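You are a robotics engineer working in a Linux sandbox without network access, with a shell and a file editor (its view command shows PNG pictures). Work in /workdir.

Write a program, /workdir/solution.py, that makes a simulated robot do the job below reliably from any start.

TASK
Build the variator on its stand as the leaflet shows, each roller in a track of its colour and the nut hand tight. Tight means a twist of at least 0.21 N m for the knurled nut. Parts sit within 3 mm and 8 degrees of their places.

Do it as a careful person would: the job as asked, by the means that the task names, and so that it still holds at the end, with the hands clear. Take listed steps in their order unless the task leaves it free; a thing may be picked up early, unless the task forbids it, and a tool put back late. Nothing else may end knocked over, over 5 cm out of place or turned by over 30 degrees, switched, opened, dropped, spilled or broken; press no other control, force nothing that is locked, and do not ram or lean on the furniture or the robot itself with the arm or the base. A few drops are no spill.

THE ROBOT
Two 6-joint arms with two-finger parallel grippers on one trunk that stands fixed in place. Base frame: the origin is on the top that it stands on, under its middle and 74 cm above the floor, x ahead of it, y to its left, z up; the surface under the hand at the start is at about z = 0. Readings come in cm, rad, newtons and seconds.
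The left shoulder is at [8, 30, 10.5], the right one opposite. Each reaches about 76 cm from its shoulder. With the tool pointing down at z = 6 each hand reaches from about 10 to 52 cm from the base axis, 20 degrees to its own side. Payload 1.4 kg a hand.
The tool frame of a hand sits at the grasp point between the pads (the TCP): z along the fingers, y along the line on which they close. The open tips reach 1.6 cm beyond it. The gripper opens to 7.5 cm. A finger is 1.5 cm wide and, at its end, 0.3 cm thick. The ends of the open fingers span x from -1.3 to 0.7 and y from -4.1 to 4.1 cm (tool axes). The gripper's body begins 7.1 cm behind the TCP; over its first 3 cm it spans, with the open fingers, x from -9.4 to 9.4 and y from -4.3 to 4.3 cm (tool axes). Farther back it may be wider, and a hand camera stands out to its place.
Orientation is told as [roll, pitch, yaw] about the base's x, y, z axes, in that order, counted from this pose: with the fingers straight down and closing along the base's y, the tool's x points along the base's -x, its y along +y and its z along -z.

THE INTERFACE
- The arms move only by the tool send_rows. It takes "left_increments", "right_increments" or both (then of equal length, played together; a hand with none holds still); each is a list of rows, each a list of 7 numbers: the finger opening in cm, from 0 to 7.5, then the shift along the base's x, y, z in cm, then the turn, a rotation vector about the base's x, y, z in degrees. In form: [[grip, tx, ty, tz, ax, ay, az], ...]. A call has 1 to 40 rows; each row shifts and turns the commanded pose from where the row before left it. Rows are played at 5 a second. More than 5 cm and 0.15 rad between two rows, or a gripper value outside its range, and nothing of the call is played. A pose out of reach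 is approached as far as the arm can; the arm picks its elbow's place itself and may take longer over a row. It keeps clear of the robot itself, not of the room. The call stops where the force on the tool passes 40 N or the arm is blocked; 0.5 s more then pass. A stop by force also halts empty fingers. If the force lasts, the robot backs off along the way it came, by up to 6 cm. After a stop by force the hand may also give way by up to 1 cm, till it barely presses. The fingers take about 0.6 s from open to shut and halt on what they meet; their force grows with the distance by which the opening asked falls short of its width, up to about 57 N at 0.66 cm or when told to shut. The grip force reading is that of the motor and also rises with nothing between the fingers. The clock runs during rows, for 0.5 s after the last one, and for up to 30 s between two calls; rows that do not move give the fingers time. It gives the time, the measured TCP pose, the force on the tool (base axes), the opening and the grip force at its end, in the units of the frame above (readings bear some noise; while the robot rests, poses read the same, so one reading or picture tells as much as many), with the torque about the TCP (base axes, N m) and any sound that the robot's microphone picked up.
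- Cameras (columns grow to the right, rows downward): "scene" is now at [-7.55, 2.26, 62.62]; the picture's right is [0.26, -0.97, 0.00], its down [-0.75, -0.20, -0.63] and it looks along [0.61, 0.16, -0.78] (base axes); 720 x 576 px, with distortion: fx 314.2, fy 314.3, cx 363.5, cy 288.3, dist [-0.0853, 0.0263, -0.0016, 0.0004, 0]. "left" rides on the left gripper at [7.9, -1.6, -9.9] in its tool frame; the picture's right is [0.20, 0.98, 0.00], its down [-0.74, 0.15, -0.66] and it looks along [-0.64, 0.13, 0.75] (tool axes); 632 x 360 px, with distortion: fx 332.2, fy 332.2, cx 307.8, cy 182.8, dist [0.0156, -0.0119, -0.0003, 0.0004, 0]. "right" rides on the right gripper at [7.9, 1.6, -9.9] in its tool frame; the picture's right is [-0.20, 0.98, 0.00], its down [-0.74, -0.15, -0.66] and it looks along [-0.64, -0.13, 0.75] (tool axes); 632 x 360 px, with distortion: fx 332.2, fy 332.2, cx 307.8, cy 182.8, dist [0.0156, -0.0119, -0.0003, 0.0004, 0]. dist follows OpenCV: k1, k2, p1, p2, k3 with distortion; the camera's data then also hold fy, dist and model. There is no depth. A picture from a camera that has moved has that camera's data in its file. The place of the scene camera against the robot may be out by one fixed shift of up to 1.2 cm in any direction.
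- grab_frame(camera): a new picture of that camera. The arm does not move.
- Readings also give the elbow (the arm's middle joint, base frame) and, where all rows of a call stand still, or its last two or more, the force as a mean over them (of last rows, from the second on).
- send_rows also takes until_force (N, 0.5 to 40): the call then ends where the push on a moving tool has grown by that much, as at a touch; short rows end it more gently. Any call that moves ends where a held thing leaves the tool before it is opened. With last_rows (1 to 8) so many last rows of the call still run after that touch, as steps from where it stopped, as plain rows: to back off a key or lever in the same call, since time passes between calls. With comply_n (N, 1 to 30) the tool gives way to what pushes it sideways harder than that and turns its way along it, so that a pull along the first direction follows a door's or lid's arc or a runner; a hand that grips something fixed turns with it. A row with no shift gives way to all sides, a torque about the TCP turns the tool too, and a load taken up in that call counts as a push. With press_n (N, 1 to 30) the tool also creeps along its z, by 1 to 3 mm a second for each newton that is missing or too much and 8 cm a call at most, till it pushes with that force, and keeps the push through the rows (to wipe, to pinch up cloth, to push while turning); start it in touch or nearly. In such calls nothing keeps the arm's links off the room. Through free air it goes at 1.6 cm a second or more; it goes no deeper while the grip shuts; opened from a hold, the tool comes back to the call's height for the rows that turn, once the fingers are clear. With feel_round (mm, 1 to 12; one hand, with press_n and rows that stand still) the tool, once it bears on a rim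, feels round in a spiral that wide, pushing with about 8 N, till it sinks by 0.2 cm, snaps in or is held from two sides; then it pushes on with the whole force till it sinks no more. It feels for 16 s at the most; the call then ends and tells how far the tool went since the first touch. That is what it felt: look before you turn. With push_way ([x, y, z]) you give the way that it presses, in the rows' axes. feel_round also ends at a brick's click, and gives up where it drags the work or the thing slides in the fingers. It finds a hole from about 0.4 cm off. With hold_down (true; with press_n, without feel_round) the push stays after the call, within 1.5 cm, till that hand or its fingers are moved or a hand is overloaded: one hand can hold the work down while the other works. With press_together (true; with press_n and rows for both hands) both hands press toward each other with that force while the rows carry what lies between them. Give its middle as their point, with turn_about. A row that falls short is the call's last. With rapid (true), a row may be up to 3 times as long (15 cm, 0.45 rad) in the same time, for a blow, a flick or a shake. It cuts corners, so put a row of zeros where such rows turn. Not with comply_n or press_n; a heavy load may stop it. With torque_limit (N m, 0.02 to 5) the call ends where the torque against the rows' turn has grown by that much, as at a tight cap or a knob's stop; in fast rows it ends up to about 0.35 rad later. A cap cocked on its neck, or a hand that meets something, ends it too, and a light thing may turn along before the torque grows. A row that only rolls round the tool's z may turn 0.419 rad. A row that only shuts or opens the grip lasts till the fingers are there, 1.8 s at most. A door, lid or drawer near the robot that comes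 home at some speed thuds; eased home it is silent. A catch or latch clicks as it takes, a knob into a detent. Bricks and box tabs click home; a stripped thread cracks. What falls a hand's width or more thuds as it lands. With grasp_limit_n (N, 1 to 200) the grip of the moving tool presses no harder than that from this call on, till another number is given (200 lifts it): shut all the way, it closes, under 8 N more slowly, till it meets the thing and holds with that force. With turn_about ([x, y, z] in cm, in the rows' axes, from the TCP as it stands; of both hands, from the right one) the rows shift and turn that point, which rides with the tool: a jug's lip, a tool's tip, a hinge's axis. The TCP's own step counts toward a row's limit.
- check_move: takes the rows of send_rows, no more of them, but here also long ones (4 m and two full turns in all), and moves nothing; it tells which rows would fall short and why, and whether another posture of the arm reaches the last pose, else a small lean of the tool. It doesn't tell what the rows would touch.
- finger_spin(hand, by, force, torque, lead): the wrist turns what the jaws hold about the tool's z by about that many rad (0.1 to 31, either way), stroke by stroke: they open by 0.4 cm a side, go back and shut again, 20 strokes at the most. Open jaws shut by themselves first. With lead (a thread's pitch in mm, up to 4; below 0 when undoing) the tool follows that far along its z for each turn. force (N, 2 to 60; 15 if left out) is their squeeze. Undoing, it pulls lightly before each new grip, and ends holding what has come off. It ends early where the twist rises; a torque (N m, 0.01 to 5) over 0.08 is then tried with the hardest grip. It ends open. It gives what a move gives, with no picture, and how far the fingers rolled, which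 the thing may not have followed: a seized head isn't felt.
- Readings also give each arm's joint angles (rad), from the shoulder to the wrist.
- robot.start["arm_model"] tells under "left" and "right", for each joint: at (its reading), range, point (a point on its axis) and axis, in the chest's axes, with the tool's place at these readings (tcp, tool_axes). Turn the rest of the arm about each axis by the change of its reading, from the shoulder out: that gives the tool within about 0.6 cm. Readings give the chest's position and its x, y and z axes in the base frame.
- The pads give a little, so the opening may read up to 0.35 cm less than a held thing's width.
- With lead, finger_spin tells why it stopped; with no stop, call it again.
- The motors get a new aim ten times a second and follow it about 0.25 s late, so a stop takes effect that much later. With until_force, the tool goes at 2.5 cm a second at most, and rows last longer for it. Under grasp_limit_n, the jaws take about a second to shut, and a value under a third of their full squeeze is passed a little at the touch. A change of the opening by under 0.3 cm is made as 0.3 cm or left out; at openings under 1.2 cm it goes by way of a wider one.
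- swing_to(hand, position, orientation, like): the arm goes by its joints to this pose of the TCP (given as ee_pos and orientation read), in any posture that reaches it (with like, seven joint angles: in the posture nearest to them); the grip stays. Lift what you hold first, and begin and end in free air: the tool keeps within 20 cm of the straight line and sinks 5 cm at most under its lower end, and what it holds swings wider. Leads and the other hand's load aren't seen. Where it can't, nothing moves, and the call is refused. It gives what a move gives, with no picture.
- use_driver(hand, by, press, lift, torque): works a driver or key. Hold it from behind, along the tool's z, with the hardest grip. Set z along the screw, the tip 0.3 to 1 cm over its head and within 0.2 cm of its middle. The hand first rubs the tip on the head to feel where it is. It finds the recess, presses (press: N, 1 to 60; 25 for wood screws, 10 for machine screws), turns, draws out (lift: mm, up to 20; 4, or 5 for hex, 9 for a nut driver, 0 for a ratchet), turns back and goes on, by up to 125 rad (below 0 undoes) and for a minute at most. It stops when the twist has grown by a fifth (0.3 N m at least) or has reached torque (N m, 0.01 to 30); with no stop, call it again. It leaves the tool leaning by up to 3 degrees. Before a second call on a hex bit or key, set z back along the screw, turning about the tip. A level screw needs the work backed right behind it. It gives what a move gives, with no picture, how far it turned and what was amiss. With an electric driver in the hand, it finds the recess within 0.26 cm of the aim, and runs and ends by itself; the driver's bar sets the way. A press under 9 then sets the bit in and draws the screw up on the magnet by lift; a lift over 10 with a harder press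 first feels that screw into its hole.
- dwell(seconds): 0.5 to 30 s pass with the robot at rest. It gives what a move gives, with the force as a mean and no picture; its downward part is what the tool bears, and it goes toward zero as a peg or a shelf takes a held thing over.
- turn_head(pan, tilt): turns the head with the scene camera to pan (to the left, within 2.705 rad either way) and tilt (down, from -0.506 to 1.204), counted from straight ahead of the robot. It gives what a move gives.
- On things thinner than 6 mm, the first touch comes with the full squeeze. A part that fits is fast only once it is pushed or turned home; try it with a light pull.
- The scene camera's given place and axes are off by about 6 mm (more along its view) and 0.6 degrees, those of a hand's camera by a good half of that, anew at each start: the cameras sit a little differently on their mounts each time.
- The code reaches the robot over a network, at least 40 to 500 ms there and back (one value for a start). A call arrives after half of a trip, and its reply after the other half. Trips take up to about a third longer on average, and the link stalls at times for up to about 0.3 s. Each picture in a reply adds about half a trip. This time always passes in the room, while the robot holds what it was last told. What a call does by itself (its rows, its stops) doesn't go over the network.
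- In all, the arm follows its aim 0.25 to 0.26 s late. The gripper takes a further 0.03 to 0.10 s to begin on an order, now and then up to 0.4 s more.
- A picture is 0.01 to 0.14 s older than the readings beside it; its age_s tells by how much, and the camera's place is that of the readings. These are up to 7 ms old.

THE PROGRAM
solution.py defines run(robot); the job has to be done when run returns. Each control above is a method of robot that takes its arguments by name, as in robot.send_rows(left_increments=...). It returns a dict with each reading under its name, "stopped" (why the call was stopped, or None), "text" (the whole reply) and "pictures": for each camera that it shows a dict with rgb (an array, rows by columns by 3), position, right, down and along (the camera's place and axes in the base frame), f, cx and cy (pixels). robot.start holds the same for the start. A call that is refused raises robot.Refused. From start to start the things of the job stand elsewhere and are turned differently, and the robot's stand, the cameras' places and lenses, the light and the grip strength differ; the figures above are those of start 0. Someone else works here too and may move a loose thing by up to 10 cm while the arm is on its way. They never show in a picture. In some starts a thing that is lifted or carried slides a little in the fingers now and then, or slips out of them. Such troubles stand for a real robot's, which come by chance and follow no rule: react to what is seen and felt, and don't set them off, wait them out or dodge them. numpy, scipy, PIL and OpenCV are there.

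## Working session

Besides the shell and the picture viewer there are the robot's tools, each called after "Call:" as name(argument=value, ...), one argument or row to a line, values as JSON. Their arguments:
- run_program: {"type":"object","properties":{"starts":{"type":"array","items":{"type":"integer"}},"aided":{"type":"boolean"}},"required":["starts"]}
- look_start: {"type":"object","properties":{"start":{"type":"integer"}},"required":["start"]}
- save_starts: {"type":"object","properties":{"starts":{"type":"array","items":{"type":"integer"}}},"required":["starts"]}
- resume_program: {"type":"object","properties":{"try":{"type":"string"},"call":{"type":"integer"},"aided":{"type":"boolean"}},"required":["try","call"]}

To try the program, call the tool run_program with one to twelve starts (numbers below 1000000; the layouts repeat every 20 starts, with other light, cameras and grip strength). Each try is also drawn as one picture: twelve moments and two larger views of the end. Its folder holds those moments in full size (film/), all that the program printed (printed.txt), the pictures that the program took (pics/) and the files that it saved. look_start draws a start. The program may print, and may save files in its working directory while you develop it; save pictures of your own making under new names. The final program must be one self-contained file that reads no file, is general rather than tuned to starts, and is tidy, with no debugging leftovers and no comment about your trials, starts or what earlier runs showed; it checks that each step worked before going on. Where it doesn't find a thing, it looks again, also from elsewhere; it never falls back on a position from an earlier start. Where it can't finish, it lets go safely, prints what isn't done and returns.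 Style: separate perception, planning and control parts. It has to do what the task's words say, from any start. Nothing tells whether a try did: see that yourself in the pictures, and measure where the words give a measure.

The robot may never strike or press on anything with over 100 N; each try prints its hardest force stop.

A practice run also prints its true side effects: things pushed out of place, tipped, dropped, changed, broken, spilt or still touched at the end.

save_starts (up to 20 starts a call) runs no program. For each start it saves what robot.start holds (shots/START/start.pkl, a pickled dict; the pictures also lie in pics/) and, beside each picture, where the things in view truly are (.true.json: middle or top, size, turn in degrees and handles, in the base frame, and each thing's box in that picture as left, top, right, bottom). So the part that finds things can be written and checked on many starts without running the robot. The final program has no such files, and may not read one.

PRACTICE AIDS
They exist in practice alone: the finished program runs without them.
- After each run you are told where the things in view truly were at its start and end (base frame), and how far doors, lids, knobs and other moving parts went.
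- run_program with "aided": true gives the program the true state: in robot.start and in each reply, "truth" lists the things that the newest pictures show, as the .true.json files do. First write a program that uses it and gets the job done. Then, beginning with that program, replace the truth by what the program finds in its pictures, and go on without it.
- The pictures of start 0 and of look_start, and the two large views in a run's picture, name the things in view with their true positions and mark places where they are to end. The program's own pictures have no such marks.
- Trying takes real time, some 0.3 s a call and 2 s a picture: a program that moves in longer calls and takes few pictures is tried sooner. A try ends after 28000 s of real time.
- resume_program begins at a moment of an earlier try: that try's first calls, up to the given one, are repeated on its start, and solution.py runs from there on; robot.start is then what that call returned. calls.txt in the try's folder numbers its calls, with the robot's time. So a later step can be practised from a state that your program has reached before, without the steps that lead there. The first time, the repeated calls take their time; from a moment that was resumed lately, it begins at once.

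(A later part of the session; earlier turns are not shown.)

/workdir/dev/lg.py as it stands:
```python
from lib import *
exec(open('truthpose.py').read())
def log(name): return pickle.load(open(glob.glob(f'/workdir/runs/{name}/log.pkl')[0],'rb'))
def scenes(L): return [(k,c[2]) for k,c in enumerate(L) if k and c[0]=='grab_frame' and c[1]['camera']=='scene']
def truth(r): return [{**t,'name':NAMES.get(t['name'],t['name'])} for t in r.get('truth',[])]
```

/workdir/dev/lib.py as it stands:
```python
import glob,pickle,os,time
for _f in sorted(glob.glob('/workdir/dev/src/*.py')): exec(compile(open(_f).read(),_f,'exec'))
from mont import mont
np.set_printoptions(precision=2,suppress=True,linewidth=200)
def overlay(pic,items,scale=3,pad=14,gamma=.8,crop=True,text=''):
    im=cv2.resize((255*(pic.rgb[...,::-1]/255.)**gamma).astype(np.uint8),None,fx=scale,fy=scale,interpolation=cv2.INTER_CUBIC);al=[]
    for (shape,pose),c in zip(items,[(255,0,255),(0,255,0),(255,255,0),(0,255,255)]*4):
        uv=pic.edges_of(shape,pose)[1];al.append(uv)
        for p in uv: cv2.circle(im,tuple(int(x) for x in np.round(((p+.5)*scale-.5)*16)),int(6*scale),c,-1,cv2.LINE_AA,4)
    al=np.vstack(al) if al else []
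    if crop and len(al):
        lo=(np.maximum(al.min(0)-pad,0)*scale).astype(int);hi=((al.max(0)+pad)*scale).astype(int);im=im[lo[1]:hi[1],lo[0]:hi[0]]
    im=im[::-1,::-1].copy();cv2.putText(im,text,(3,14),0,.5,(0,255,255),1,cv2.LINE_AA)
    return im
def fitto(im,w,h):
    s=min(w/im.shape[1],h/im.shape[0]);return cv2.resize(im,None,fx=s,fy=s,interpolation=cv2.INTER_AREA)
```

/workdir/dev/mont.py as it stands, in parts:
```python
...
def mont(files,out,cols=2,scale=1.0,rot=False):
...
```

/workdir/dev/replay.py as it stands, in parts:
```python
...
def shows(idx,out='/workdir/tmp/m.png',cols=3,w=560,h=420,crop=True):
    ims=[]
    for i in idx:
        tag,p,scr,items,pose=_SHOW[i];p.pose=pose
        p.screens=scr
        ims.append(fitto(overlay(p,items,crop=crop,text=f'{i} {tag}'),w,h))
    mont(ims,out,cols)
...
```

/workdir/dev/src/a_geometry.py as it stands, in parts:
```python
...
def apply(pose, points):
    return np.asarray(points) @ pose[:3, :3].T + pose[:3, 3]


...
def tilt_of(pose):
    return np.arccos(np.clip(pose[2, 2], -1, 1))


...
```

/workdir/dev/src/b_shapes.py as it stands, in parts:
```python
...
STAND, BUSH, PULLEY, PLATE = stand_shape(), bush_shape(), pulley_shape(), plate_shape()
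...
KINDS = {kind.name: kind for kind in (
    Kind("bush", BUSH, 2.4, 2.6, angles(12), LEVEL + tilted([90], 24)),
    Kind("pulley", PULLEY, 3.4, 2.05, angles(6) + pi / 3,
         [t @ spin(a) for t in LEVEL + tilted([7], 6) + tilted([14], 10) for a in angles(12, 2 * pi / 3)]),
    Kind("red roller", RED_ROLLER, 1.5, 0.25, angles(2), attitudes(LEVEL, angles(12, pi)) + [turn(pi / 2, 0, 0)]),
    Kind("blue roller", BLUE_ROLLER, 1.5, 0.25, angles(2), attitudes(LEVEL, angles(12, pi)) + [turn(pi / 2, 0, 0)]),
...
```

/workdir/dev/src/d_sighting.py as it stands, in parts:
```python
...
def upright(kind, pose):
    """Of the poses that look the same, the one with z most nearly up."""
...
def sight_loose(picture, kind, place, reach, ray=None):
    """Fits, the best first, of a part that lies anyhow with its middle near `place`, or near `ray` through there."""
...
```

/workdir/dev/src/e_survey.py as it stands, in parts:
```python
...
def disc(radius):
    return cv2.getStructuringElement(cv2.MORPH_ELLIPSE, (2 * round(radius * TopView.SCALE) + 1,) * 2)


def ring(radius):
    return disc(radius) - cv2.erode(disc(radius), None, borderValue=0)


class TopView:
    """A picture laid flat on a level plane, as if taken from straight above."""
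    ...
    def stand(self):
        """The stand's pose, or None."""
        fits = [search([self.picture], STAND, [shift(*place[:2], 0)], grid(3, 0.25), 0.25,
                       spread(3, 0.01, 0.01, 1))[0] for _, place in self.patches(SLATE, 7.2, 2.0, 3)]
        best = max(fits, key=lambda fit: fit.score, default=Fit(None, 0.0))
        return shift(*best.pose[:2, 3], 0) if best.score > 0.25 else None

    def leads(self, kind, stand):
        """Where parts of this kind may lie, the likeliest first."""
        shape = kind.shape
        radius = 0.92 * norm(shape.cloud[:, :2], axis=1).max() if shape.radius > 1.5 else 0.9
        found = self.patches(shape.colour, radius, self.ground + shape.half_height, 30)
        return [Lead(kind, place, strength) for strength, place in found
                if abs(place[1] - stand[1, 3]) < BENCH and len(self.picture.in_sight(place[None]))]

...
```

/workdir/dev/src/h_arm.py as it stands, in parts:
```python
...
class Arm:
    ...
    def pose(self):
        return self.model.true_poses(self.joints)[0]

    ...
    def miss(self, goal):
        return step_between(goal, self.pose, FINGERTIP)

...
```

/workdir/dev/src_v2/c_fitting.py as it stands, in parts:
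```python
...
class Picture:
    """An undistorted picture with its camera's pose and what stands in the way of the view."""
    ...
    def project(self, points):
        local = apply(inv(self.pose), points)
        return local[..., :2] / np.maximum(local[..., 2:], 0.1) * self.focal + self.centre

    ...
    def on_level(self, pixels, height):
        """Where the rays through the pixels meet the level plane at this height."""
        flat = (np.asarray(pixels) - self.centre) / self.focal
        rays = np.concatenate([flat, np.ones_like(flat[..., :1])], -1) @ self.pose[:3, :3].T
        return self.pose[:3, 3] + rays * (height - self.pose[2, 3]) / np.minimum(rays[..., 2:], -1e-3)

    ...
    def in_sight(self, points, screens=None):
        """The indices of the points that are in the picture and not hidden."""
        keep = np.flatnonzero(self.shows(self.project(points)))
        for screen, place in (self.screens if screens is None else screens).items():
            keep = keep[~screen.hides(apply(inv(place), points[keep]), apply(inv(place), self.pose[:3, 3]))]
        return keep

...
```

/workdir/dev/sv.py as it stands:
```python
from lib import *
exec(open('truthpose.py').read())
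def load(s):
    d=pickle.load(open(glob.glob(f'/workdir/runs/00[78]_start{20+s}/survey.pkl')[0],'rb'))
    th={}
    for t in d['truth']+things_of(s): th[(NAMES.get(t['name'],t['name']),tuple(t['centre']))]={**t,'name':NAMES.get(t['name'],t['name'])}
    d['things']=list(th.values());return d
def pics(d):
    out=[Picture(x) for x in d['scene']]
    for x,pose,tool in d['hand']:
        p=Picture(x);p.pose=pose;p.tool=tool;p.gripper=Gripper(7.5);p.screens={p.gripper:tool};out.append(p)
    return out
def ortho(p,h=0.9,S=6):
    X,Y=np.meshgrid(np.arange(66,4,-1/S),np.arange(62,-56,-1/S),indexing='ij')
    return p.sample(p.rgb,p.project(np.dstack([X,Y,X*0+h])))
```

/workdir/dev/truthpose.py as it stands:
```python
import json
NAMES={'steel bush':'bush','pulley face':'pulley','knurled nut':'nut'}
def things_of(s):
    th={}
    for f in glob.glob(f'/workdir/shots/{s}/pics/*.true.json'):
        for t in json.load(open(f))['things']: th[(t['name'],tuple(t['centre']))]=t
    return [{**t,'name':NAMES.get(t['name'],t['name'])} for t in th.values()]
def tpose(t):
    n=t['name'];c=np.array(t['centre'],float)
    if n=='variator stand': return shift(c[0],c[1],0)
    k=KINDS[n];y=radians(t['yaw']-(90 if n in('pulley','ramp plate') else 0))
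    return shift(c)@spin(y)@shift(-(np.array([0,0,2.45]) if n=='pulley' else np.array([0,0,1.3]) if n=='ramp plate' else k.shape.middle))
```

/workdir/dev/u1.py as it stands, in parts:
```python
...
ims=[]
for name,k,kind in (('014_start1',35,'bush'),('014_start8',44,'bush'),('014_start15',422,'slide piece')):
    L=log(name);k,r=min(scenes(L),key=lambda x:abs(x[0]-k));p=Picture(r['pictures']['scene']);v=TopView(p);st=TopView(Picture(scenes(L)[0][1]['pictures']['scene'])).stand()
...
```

View /workdir/tmp/m.png

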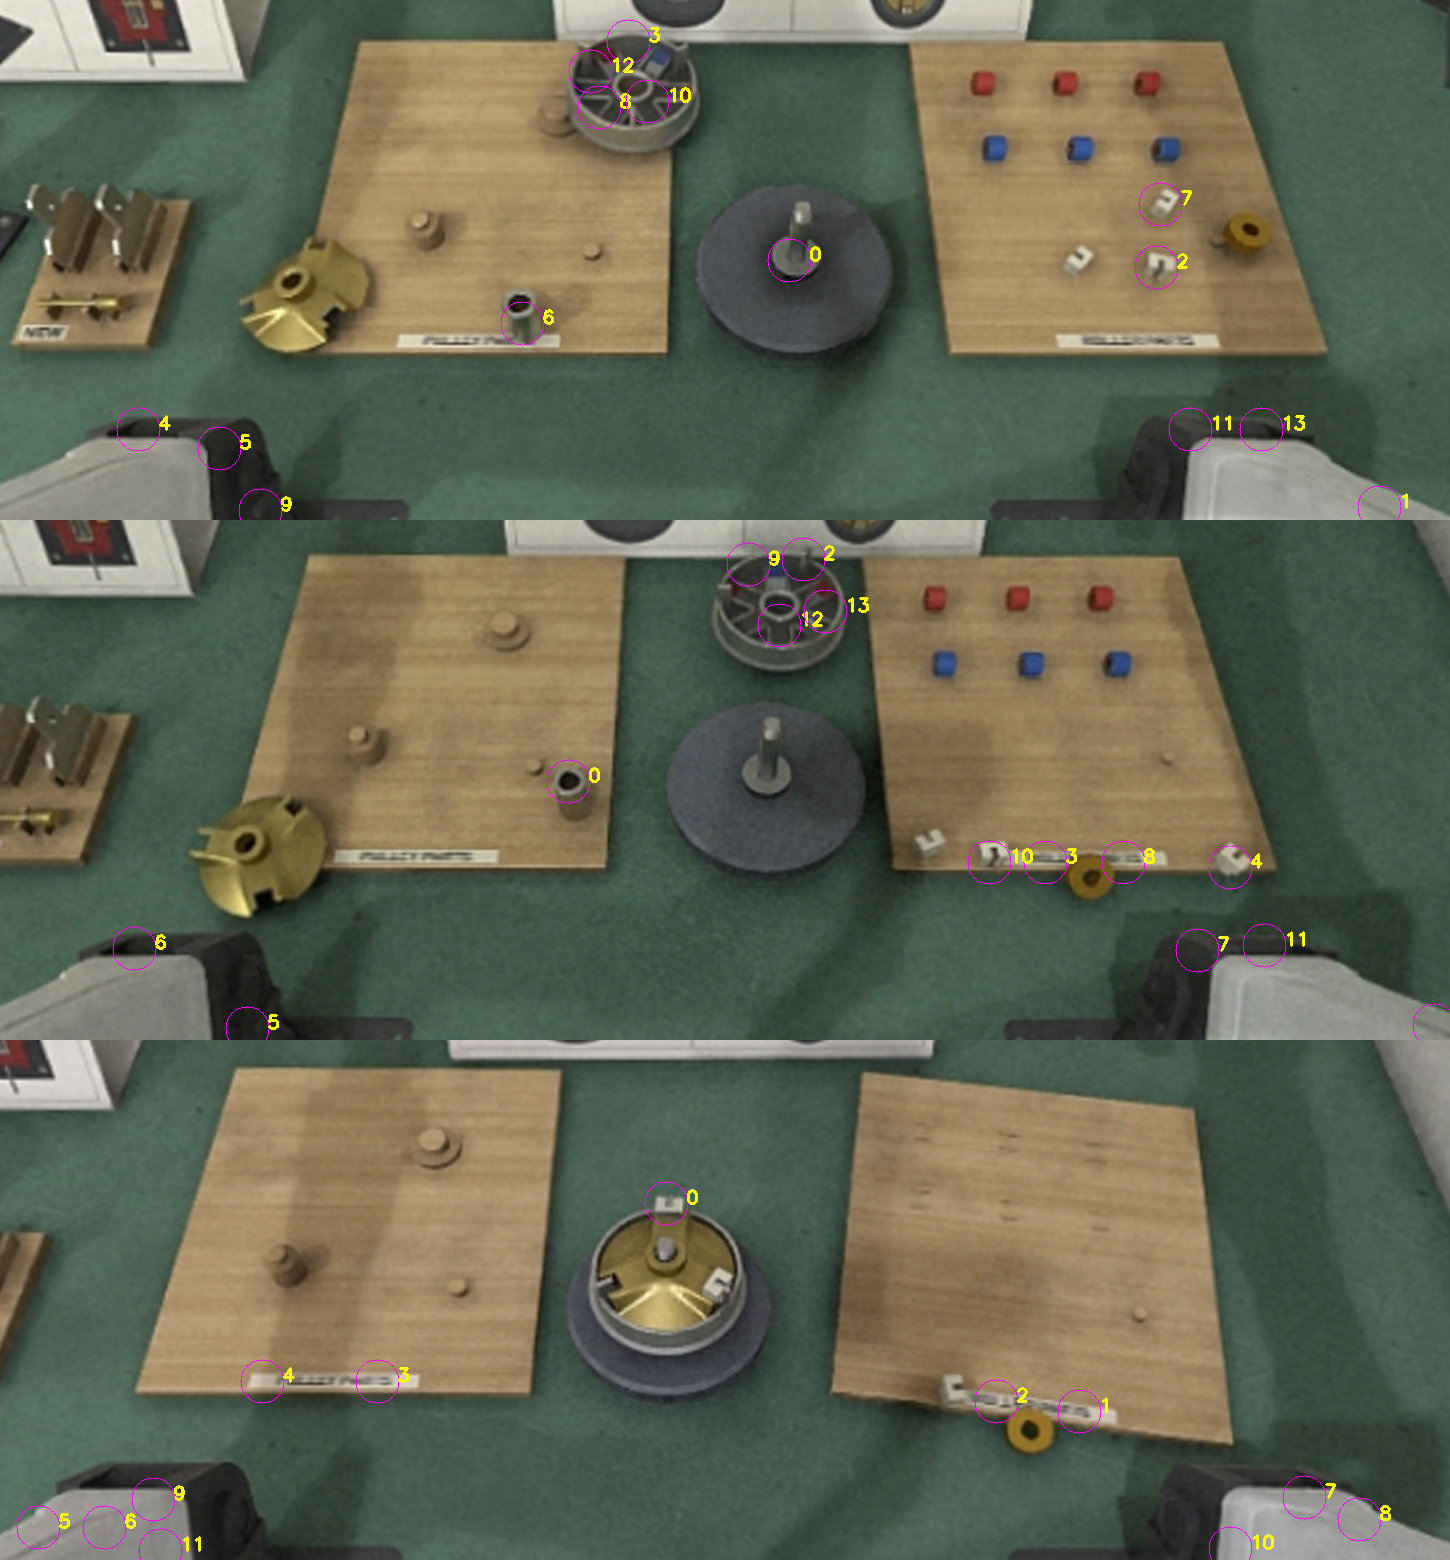

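```bash
cd /workdir; tail -32 runs/014_start15/notes.txt | cut -c1-150; sed -n '/^\[34[2-9]\]\|^\[35[0-9]\]/p' runs/014_start15/notes.txt | cut -c1-170
```

```text
[501] SETBACK the slide piece is not where it was
[503] survey 0.61 0.61 [-0.32  0.08  0.59]
[505]     register 0.53 [-0.02 -0.01  0.02 -0.    0.03 -0.11]
[505]   first slide piece 0.54 [31.87  3.04  7.66] 8.21 #157 col 1.00
[505]   first slide piece 0.48 [25.51  0.07  7.94] 2.75 #158 col 1.00
[505]   first slide piece 0.19 [25.46  7.45  8.23] 96.57 #159 col 0.64
[505]   first slide piece 0.37 [30.27  7.87  7.79] 96.6 #160 col 1.00
[507]     register 0.47 [ 0.19  0.13 -0.09  0.46  0.25  0.75]
[507]   twice slide piece 0.19 [30.08  7.72  7.11] 96.27 -41.41 #161 col 0.51
[509]   first slide piece 0.13 [36.14  3.16  1.39] 93.98 #162 col 0.32
[511]   first slide piece 0.06 [12.77 45.65  1.85] 92.7 #163 col 0.32
[514]   first slide piece 0.36 [ 21.08 -18.33   1.18] 87.88 #164 col 0.84
[516]   twice slide piece 0.39 [ 20.62 -18.38   1.57] 90.0 4.46 #165 col 0.94
[516] plan slide piece left None 2.2 lean [37. 33.] [17.26 14.    0.22] [ 1.22  0.55  1.59  0.41  1.41 -0.19  0.58  0.42  2.    1.28  1.27  0.51]
[519]   hover 0.17 [-0.7   0.44 -0.03 -0.18 -0.25  0.03] #166 col 1.00
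[519] SETBACK the slide piece is not where it was
[521] survey 0.61 0.61 [-0.29  0.09  0.57]
[523]     register 0.54 [ 0.02 -0.01 -0.01 -0.06 -0.1   0.13]
[523]   first slide piece 0.53 [31.86  3.03  7.64] 6.37 #167 col 1.00
[523]   first slide piece 0.48 [25.53  0.07  7.93] 3.18 #168 col 1.00
[525]   first slide piece 0.13 [36.22  3.3   1.27] 93.86 #169 col 0.32
[527]   first slide piece 0.06 [12.88 46.18  1.66] 178.94 #170 col 0.32
[530]   first slide piece 0.66 [ 20.53 -17.02   1.95] 0.47 #171 col 1.00
[532]   twice slide piece 0.63 [ 20.7  -17.05   1.78] 0.0 -85.72 #172 col 1.00
[532] plan slide piece right None 0.42 lean [8. 7.] [34.99 -6.01  0.01] [ 0.79 -0.23  2.37  0.91  1.47 -0.81  0.68  0.49  1.61  0.93  1.59  0.2 ]
[534]   hover 0.59 [ 0.01 -0.07  0.    0.27 -0.05  0.29] #173 col 0.94
[538]   at grip [-0.05 -0.21 -0.02 -0.45  0.01 -0.28]
[539]   shut 1.79 [-0.04 -0.22  0.   -0.33 -0.1  -0.18]
[541]     held fits 0.17 0.17 [ 0.01  0.01  0.07 -0.17  0.5   0.39] [-0.12 -0.01  0.25 -0.16 -1.17  0.36]
[541]   held 0.17 #174 col 0.33
[543]     lower 0.1 [ 0.02 -0.08  0.12  0.05  0.04  0.19] [-0.2, 0.2, -0.2]
[544]     lower -0.45 [-0.02 -0.02  0.07  0.05 -0.08  0.19] [0.1, 1.0, 3.8]
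[342]   first slide piece 0.52 [19.29 -7.07  1.33] 90.59 #99 col 1.00
[344]   twice slide piece 0.54 [19.53 -7.05  1.03] 90.0 48.2 #100 col 1.00
[344] plan slide piece left None 2.26 lean [37. 33.] [17.26 14.    0.22] [1.3  0.21 2.09 0.32 1.9  0.5  0.58 0.42 2.   1.28 1.27 0.51]
[347]   hover 0.44 [-0.2   0.03  0.08 -0.21 -0.5  -2.25] #101 col 1.00
[349]   at grip [ 0.19 -0.18  0.18 -0.2  -0.31  0.22]
[350]   shut 1.12 [ 0.15 -0.16  0.15 -0.05 -0.29  0.18]
[352]     held fits 0.48 0.46 [ 0.03 -0.02  0.07  0.23  0.91 -0.36] [-0.1   0.01  0.76  0.12 23.2  -0.2 ]
[352]   held 0.48 #102 col 1.00
[354]     lower -0.03 [-0.04  0.01  0.01  0.31  0.32 -0.01] [0.6, -0.1, 1.5]
[355]     lower -0.45 [-0.06  0.02 -0.    0.3   0.55  0.1 ] [0.1, -0.3, 3.8]
```

```bash
cd /workdir; for s in 13 1 15; do echo "== $s"; grep -E "lower|settled|plan " runs/014_start$s/notes.txt | awk '/plan/{if(l)print name, n, l; name=$3" "$4; n=0; l=""} /settled/{n++} /lower/{l=$0} END{print name,n,l}' | cut -c1-140; done; grep -E "stroke|nut|proof" runs/014_start1/notes.txt | tail -22 | cut -c1-120
```

```text
== 13
bush right 1 [64]     lower -0.45 [ 0.1   0.15 -0.14  0.49 -0.12 -0.32] [-2.1, -1.4, 0.4]
pulley left 1 [115]     lower -0.45 [-0.06 -0.02 -0.07  0.24 -0.16 -0.36] [0.0, -0.5, -0.3]
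red roller 1 [145]     lower -0.45 [-0.11  0.08 -0.09 -0.12 -0.06 -0.01] [0.8, 0.1, 1.9]
red roller 1 [170]     lower -0.45 [ 0.09  0.06 -0.05  0.25 -0.4  -0.05] [0.8, -0.5, 2.2]
red roller 1 [198]     lower -0.45 [-0.05  0.04 -0.12  0.11 -0.27 -0.29] [1.5, 1.2, 3.5]
blue roller 1 [228]     lower -0.45 [ 0.01 -0.01  0.05  0.05 -0.39  0.05] [1.4, 0.3, 3.4]
blue roller 1 [260]     lower -0.45 [ 0.12  0.05 -0.16  0.29 -0.04 -0.03] [-0.1, 0.9, 2.2]
blue roller 1 [292]     lower -0.45 [-0.    0.01 -0.2   0.05 -0.06  0.32] [-0.1, -0.2, 3.4]
ramp plate 1 [323]     lower -0.45 [-0.03  0.07  0.19  0.17 -0.13  0.1 ] [0.9, -0.5, 2.1]
slide piece 1 [354]     lower -0.45 [-0.13  0.08  0.18  0.46  0.1   0.19] [0.2, 1.4, 2.8]
slide piece 1 [384]     lower -0.45 [-0.02  0.02 -0.11 -0.1   0.13  0.03] [-0.4, -1.2, 3.7]
slide piece 1 [417]     lower -0.45 [-0.02 -0.02 -0.17 -0.24 -0.43  0.08] [0.5, -0.7, 3.0]
nut right 1 [465]     lower 0.11 [-0.08 -0.13  0.92 -0.43  0.09  0.1 ] [2.3, 1.9, 7.0]
== 1
bush right 1 [103]     lower 0.63 [ 0.19  0.14  1.98  0.55 -1.12  0.29] [0.2, 1.6, 8.7]
pulley right 1 [136]     lower -0.45 [ 0.04 -0.07 -0.11 -0.29  0.1   0.1 ] [-0.8, 0.0, 1.8]
red roller 1 [168]     lower -0.45 [ 0.06 -0.04 -0.12 -0.02 -0.09 -0.18] [0.4, -0.1, 3.3]
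red roller 2 [217]     lower -0.45 [ 0.04  0.1  -0.16  0.09 -0.33  0.22] [0.1, 0.2, 3.1]
red roller 1 [247]     lower -0.45 [ 0.05  0.01 -0.07  0.02 -0.09  0.32] [0.1, -0.5, 2.7]
blue roller 1 [278]     lower -0.45 [ 0.01  0.07 -0.12  0.16 -0.32  0.1 ] [1.0, 0.5, 2.3]
blue roller 1 [308]     lower -0.45 [-0.06 -0.04 -0.11  0.05 -0.21  0.03] [0.1, 0.6, 3.1]
blue roller 1 [333]     lower -0.45 [ 0.02 -0.08 -0.09 -0.08 -0.02  0.04] [0.2, -0.1, 4.4]
ramp plate 1 [361]     lower -0.45 [-0.09  0.07  0.19 -0.14 -0.07 -0.  ] [0.4, -1.8, 1.6]
slide piece 1 [392]     lower -0.45 [ 0.03 -0.02 -0.02 -0.1  -0.14  0.08] [0.4, -0.9, 3.5]
slide piece 1 [422]     lower -0.45 [ 0.11 -0.13 -0.36  0.1   0.08 -0.11] [-0.1, 0.5, 2.0]
slide piece 1 [452]     lower -0.45 [ 0.07 -0.    0.02 -0.06 -0.25 -0.08] [0.2, -0.6, 2.8]
nut right 1 [480]     lower 0.12 [-0.01  0.1   0.86  0.45 -0.32  0.23] [2.1, 1.4, 5.8]
== 15
bush right 2 [71]     lower -0.45 [ 0.22  0.16 -0.18  0.56 -0.7  -0.28] [0.8, 0.5, 2.3]
pulley left 1 [104]     lower -0.45 [ 0.04  0.08 -0.12 -0.18 -0.45  0.16] [-0.7, 0.7, 0.5]
red roller 1 [134]     lower -0.45 [ 0.12  0.01 -0.13  0.48 -0.37  0.09] [1.6, 2.1, 4.3]
red roller 1 [165]     lower -0.45 [ 0.06 -0.09 -0.06  0.13 -0.11 -0.03] [-0.6, -0.3, 4.4]
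red roller 1 [196]     lower -0.45 [ 0.11 -0.06 -0.08 -0.08 -0.41 -0.27] [2.2, 2.1, 4.4]
blue roller 1 [241]     lower -0.45 [ 0.03 -0.03 -0.18  0.15 -0.37  0.32] [0.7, 0.4, 3.2]
blue roller 1 [271]     lower -0.45 [-0.04  0.06 -0.12 -0.07 -0.13  0.51] [1.3, 1.6, 3.6]
blue roller 1 [301]     lower -0.45 [-0.15  0.06  0.02  0.1   0.15  0.21] [0.3, 1.7, 4.8]
ramp plate 1 [333]     lower -0.45 [-0.04  0.13  0.21 -0.03 -0.51 -0.03] [0.7, -1.5, 4.5]
slide piece 0 [355]     lower -0.45 [-0.06  0.02 -0.    0.3   0.55  0.1 ] [0.1, -0.3, 3.8]
slide piece 1 [384]     lower -0.45 [-0.1   0.   -0.09  0.26 -0.05  0.14] [0.9, 1.5, 3.6]
slide piece 1 [415]     lower -0.45 [-0.18 -0.07 -0.   -0.18  0.01 -0.27] [2.0, -1.9, 3.9]
slide piece 0 [544]     lower -0.45 [-0.02 -0.02  0.07  0.05 -0.08  0.19] [0.1, 1.0, 3.8]
[494]     stroke False 150.59 [ 0.01 -0.04  0.1 ] [-0.09, 0.07, -0.01]
[499]     stroke False 150.88 [ 0.08 -0.06  0.1 ] [0.11, -0.11, 0.06]
[504]     stroke False 151.08 [ 0.11 -0.08  0.1 ] [-0.09, 0.03, 0.07]
[507]   nut 0.6 [ 0.01  0.01  0.74  0.38 -0.09  0.  ] #160 col 1.00
[510]     stroke False 150.47 [ 0.09 -0.1  -0.07] [-0.01, 0.02, 0.03]
[515]     stroke False 150.91 [ 0.02 -0.04  0.07] [-0.09, 0.1, 0.07]
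[520]     stroke False 150.94 [ 0.08 -0.09  0.01] [-0.03, 0.01, 0.05]
[525]     stroke False 150.83 [ 0.06 -0.07  0.11] [0.1, -0.01, 0.05]
[528]   nut 0.61 [0.   0.02 0.48 0.52 0.04 0.  ] #161 col 1.00
[531]     stroke False 151.13 [ 0.09 -0.02  0.06] [0.05, 0.02, 0.06]
[536]     stroke False 150.32 [ 0.07 -0.05  0.29] [0.01, -0.03, 0.05]
[541]     stroke False 150.96 [ 0.06 -0.    0.13] [-0.02, 0.0, 0.03]
[546]     stroke False 150.93 [ 0.15 -0.06  0.22] [-0.07, 0.03, 0.04]
[549]   nut 0.59 [ 0.01  0.01  0.22  0.22 -0.22  0.  ] #162 col 1.00
[552]     stroke False 150.82 [ 0.14 -0.18  0.04] [0.19, -0.15, 0.09]
[557]     stroke True 114.73 [ 0.13 -0.07  0.2 ] [-0.01, -0.01, -0.02]
[560]   nut 0.6 [ 0.02  0.02  0.1   0.25 -0.31  0.  ] #163 col 1.00
[563]     stroke False 21.62 [ 0.1  -0.04  0.02] [-0.17, 0.22, 0.42]
[568]     stroke True 0.22 [0.05 0.03 0.06] [0.08, -0.13, 0.03]
[573]     stroke True 0.06 [0.06 0.03 0.14] [0.07, -0.17, 0.03]
[575]   proof 0.0
[578] confirm nut 0.55 [ 0.05  0.03  0.    0.87 -0.65  0.  ] 0.07 #164 col 1.00
```

```bash
cd /workdir/dev; nproc; cat > u2.py <<'E'
from sv import *
import sys
from multiprocessing import Pool
KN=sys.argv[1].split(',');IDX=eval(sys.argv[2])
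def one(s):
    d=load(s);T=d['things'];S=tpose([t for t in T if t['name']=='variator stand'][0]);P=pics(d)
    st=TopView(P[0]).stand();off=st[:3,3]-S[:3,3];up=TopView(P[0]).uprights;out=[]
    for i in IDX:
        if i>=len(P): continue
        p=P[i];p.screens[STAND]=st;v=TopView(p,uprights=up)
        for k in [KINDS[n] for n in KN]:
            tr=[np.array(t['centre'])+off*(i==0) for t in T if t['name']==k.name]
            rows=[]
            for l in v.leads(k,st)[:16]:
                f=sight_loose(p,k,l.place,2.4)[0];c=apply(f.pose,k.shape.middle)
                dd=[norm((c-x)[:2]) for x in tr];j=int(np.argmin(dd))
                rows.append((f.score,l.strength,j if dd[j]<2 else -1,*c,np.degrees(tilt_of(upright(k,f.pose)))))
            vis=[j for j,c in enumerate(tr) if len(p.in_sight(c[None])) and p.shows(p.project(c),25) and not(i and norm(c-p.pose[:3,3])>36)]
            out.append((s,i,k.name,np.array(rows).reshape(-1,7),vis))
    return out
if __name__=='__main__':
    cv2.setNumThreads(1)
    R=sum(Pool(4).map(one,range(20)),[])
    pickle.dump(R,open('../tmp/u2.pkl','wb'))
    for n in KN:
        tr=[];fa=[];ahead=[];ahead0=[];miss=[]
        for s,i,k,r,vis in R:
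            if k!=n: continue
            f=r[r[:,2]<0];fa.append(f[:,0].max(initial=0))
            for j in vis:
                t=r[r[:,2]==j]
                if not len(t): miss.append((s,i));continue
                tr.append(t[:,0].max());ahead.append((f[:,0]>t[:,0].max()).sum());ahead0.append((f[:,1]>t[:,1].max()).sum())
        print(n,len(tr),'true',np.percentile(tr,[0,10,50,90]),'false max',np.percentile(fa,[50,90,100]),'ahead edge',np.bincount(ahead),'ahead colour',np.bincount(ahead0),'miss',miss)
E
export OMP_NUM_THREADS=1 OPENBLAS_NUM_THREADS=1; time python u2.py "bush,slide piece,nut" "(0,)"
```

```text
2
bush 20 true [0.43 0.48 0.51 0.59] false max [0.57 0.59 0.61] ahead edge [6 3 0 5 5 0 1] ahead colour [13  2  2  3] miss []
slide piece 60 true [0.37 0.44 0.51 0.57] false max [0.43 0.46 0.47] ahead edge [55  2  1  2] ahead colour [55  1  3  0  0  0  0  0  0  0  1] miss []
nut 20 true [0.65 0.67 0.7  0.73] false max [0.39 0.47 0.51] ahead edge [20] ahead colour [20] miss []
real	6m16.973s
user	10m12.730s
sys	0m10.801s
```

```bash
cd /workdir/dev; python - <<'E'
import pickle,numpy as np
np.set_printoptions(precision=2,suppress=True,linewidth=200)
R=pickle.load(open('../tmp/u2.pkl','rb'))
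for s,i,k,r,vis in R:
    if k=='bush' and s in (0,1,2,5,9,13) or k=='slide piece':
        t=r[r[:,2]>=0];lo=min(t[t[:,2]==j][:,0].max() for j in set(t[:,2]))
        f=r[(r[:,2]<0)&(r[:,0]>lo-.0)]
        if len(f): print(s,k,'true',t[np.argsort(t[:,0])][0]);print(f)
E
```

```text
0 bush true [ 0.57  0.58  0.   25.27 33.89  2.79  2.89]
[[ 0.58  0.15 -1.   35.02 37.07  2.86 82.36]]
1 bush true [ 0.53  0.19  0.   22.02 13.21  2.96  2.95]
[[ 0.57  0.16 -1.   45.23  8.94  2.85 85.58]]
2 bush true [ 0.5   0.27  0.   21.32 29.19  2.81  3.03]
[[ 0.52  0.19 -1.   39.89 29.23  2.77 87.68]
 [ 0.56  0.16 -1.   34.79 29.44  2.78 82.96]
 [ 0.57  0.16 -1.   40.46 25.89  2.46 85.05]
 [ 0.57  0.15 -1.   35.36 30.79  2.82 87.55]]
10 slide piece true [  0.42   0.56   2.    32.14 -24.79   1.71   3.98]
[[ 0.42  0.43 -1.   20.19 26.98  1.59 89.02]
 [ 0.42  0.21 -1.   14.33 41.08  1.64  2.56]]
13 bush true [ 0.34  0.21  0.   22.1  16.89  2.7  87.76]
[[ 0.52  0.21 -1.   46.51 16.29  3.09 83.59]
 [ 0.52  0.16 -1.   44.51 18.25  3.05 86.74]
 [ 0.56  0.16 -1.   41.03 19.65  2.81 86.27]]
17 slide piece true [  0.41   0.72   0.    41.08 -27.02   1.75  88.93]
[[ 0.46  0.19 -1.   19.61 36.72  1.64 97.32]]
18 slide piece true [  0.37   0.75   0.    42.05 -20.72   1.83   2.11]
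[[ 0.42  0.17 -1.   19.72 27.68  1.65 88.19]
 [ 0.46  0.14 -1.   20.32 37.96  1.51 98.61]
 [ 0.43  0.14 -1.   20.15 37.95  1.64 87.31]]
```

```bash
cd /workdir/dev; cat > u3.py <<'E'
from sv import *
from lg import log,scenes,truth
import sys
DATA=[]
for s in range(20):
    d=load(s);T=d['things'];S=tpose([t for t in T if t['name']=='variator stand'][0]);P=pics(d)
    v=TopView(P[0]);st=v.stand();off=st[:3,3]-S[:3,3]
    for i in (0,3,4,5,6,7,8):
        if i<len(P):
            P[i].screens[STAND]=st;w=TopView(P[i],uprights=v.uprights);DATA.append((s,i,w,st,[(t['name'],np.array(t['centre'])+off*(i==0)) for t in T]))
for name in ('014_start15','014_start1','014_start13','014_start8'):
    L=log(name);sc=scenes(L);st=TopView(Picture(sc[0][1]['pictures']['scene'])).stand();S=[t for t in truth(L[0]) if t['name']=='variator stand'][0]['centre']
    for k,r in sc[1:12:5]:
        p=Picture(r['pictures']['scene']);p.screens={STAND:st}
        DATA.append((100+int(name.split('start')[1]),0,TopView(p),st,[(t['name'],np.array(t['centre'])+np.r_[st[:2,3]-S[:2],0]) for t in truth(r) if norm(np.array(t['centre'][:2])-S[:2])>7]))
def patches(self, colour, radius, height, count):
    likeness = self.likeness(colour)
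    inside = cv2.filter2D(likeness, -1, disc(radius) / disc(radius).sum())
    rr=ring(2*radius+0.2)
    strength = inside - A*cv2.dilate(inside, rr)-B*cv2.filter2D(inside,-1,rr/rr.sum())
    x,y=self.points[...,0],self.points[...,1]
    strength[(self.uprights > 0) | (x<16)&(np.abs(y)>27)&(self.picture.focal[0]<325)| (strength < cv2.dilate(strength, disc(max(radius, 1.2))))] = 0
    peaks = np.argwhere(strength > TH)
    peaks = peaks[np.argsort(-strength[tuple(peaks.T)])][:count]
    return [(strength[i, j], self.picture.on_level(self.pixels[i, j], height)) for i, j in peaks]
TopView.patches=patches
for A,B,TH in ((.85,0,.1),(.5,.5,.08),(.3,.8,.08),(0,1.2,.08),(.5,1,.05),(0,2,.05)):
  print(A,B,TH)
  for k in [KINDS[n] for n in ('bush','slide piece')]:
    R={}
    for s,i,v,st,T in DATA:
        p=v.picture;L=v.leads(k,st);tr=[c for n,c in T if n==k.name]
        L=[l for l in L if norm(p.on_level(p.project(l.place),3)[:2]-st[:2,3])>5]
        if not tr: continue
        ok=[min(norm((l.place-c)[:2]) for c in tr)<3 for l in L]
        for c in tr:
            if not len(p.in_sight(c[None])) or not p.shows(p.project(c),25) or (i and norm(c-p.pose[:3,3])>36): continue
            dd=np.array([norm((l.place-c)[:2]) for l in L]);hit=np.flatnonzero(dd<(3 if k.shape is BUSH else 1.8))
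            R.setdefault('scene' if i==0 else 'hand',[]).append((hit[0]-sum(ok[:hit[0]]) if len(hit) else 30,s))
    for n,w in R.items():
        w=np.array(w);print('  ',k.name,n,len(w),'n>0',(w[:,0]>0).sum(),'n>3',(w[:,0]>3).sum(),'n>7',(w[:,0]>7).sum(),'miss',w[w[:,0]==30,1])
E
time python u3.py
```

```text
0.85 0 0.1
   bush scene 25 n>0 8 n>3 1 n>7 0 miss []
   bush hand 14 n>0 5 n>3 1 n>7 0 miss []
   slide piece scene 93 n>0 10 n>3 4 n>7 3 miss []
   slide piece hand 81 n>0 6 n>3 0 n>7 0 miss []
0.5 0.5 0.08
   bush scene 25 n>0 5 n>3 1 n>7 0 miss []
   bush hand 14 n>0 6 n>3 1 n>7 0 miss []
   slide piece scene 93 n>0 11 n>3 2 n>7 0 miss []
   slide piece hand 81 n>0 8 n>3 0 n>7 0 miss []
0.3 0.8 0.08
   bush scene 25 n>0 5 n>3 0 n>7 0 miss []
   bush hand 14 n>0 10 n>3 1 n>7 0 miss []
   slide piece scene 93 n>0 12 n>3 1 n>7 0 miss []
   slide piece hand 81 n>0 9 n>3 0 n>7 0 miss []
0 1.2 0.08
   bush scene 25 n>0 14 n>3 0 n>7 0 miss []
   bush hand 14 n>0 14 n>3 2 n>7 0 miss []
   slide piece scene 93 n>0 22 n>3 7 n>7 0 miss []
   slide piece hand 81 n>0 20 n>3 7 n>7 0 miss []
0.5 1 0.05
   bush scene 25 n>0 6 n>3 0 n>7 0 miss []
   bush hand 14 n>0 5 n>3 0 n>7 0 miss []
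   slide piece scene 93 n>0 11 n>3 2 n>7 0 miss []
   slide piece hand 81 n>0 7 n>3 0 n>7 0 miss []
0 2 0.05
   bush scene 25 n>0 2 n>3 0 n>7 0 miss []
   bush hand 14 n>0 8 n>3 0 n>7 0 miss []
   slide piece scene 93 n>0 12 n>3 3 n>7 0 miss []
   slide piece hand 81 n>0 13 n>3 1 n>7 0 miss []
real	1m40.501s
user	1m36.002s
sys	0m4.929s
```

```bash
cd /workdir/dev; grep -h " col 0" ../runs/014_start*/notes.txt | grep -v "first\|twice" | cut -c1-110; cat > u4.py <<'E'
from lg import *
L=log('014_start15');ims=[]
for k in (534,541,347,482):
    c=L[k];print(k,c[0]);p=Picture(c[2]['pictures'][c[1]['camera']]);ims.append(p.rgb[::-1,::-1,::-1].copy())
    red, green, blue = cv2.split(np.log(cv2.GaussianBlur(p.rgb.astype(np.float32), (0, 0), 0.6) + 8))
    colours = cv2.merge([red - green, (red + green) / 2 - blue, (red + green + blue) / 3])
    mat = colours[(colours[..., 0] < -0.13) & (np.abs(colours[..., 1]) < 0.25) & (colours[..., 2] > 3.3)]
    print(len(mat),np.median(mat,0))
mont(ims,'../tmp/m.png',2)
E
python u4.py
```

```text
[181]   hover 0.06 [ 0.06  0.5  -0.01 -0.11  0.   -1.96] #84 col 0.34
[241]   held 0.33 #102 col 0.74
[382]   held 0.39 #136 col 0.70
[384]   held 0.4 #137 col 0.77
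[410]   held 0.3 #142 col 0.64
[412]   held 0.48 #143 col 0.91
[414]   held 0.36 #144 col 0.75
[440]   held 0.31 #149 col 0.68
[442]   held 0.33 #150 col 0.63
[444]   held 0.18 #151 col 0.34
[25] stand left 0.55 [-0.03 -0.12  0.14  0.4  -0.18 -0.  ] #16 col 0.94
[33] stand left 0.55 [ 0.04 -0.02  0.02  0.08 -0.08 -0.  ] #23 col 0.93
[193]   held 0.44 #65 col 0.97
[222]   held 0.37 #72 col 0.99
[343]   held 0.26 #98 col 0.58
[374]   held 0.38 #106 col 0.72
[376]   held 0.42 #107 col 0.71
[407]   held 0.48 #113 col 0.78
[409]   held 0.42 #114 col 0.73
[25] stand left 0.47 [ 0.08 -0.05 -0.06 -0.31 -0.06  0.  ] #16 col 0.91
[33] stand left 0.47 [ 0.03  0.03  0.01 -0.09  0.08 -0.  ] #23 col 0.91
[126]   held 0.55 #48 col 0.98
[188]   held 0.38 #62 col 0.91
[209]   hover 0.06 [ 0.93 -0.06  0.01  0.39 -0.09 -4.  ] #66 col 0.32
[366]   hover 0.52 [-0.01  0.03 -0.01  0.09 -0.21  1.05] #105 col 0.85
[372]   held 0.2 #106 col 0.36
[374]   held 0.53 #107 col 0.91
[376]   held 0.53 #108 col 0.88
[397]   hover 0.49 [ 0.04  0.19 -0.06  1.02 -0.6   2.97] #112 col 0.85
[403]   held 0.14 #113 col 0.35
[428]   hover 0.17 [-0.04  0.05 -0.01  0.2  -0.15 -2.57] #119 col 0.99
[439]   hover 0.22 [-0.25 -0.24 -0.    0.29  0.07  0.09] #124 col 0.78
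[454]   hover 0.16 [-0.21 -0.16  0.   -0.25  0.79  1.62] #133 col 0.61
[469]   hover 0.22 [-0.72  0.01 -0.06 -0.49  0.77  2.71] #142 col 0.70
[534]   hover 0.59 [ 0.01 -0.07  0.    0.27 -0.05  0.29] #173 col 0.94
[541]   held 0.17 #174 col 0.33
[25] stand left 0.53 [ 0.26 -0.01  0.05  0.26 -0.42  0.01] #16 col 0.97
[33] stand left 0.53 [-0.05 -0.05  0.01  0.02 -0.08 -0.  ] #23 col 0.97
[42]   hover 0.05 [-0.61  0.54  0.   -0.1   0.34  0.01] #30 col 0.37
534 grab_frame
93204 [-0.22  0.01  4.82]
541 grab_frame
94244 [-0.22  0.    4.85]
347 grab_frame
76928 [-0.24  0.03  4.54]
482 grab_frame
93626 [-0.24  0.02  4.69]
```

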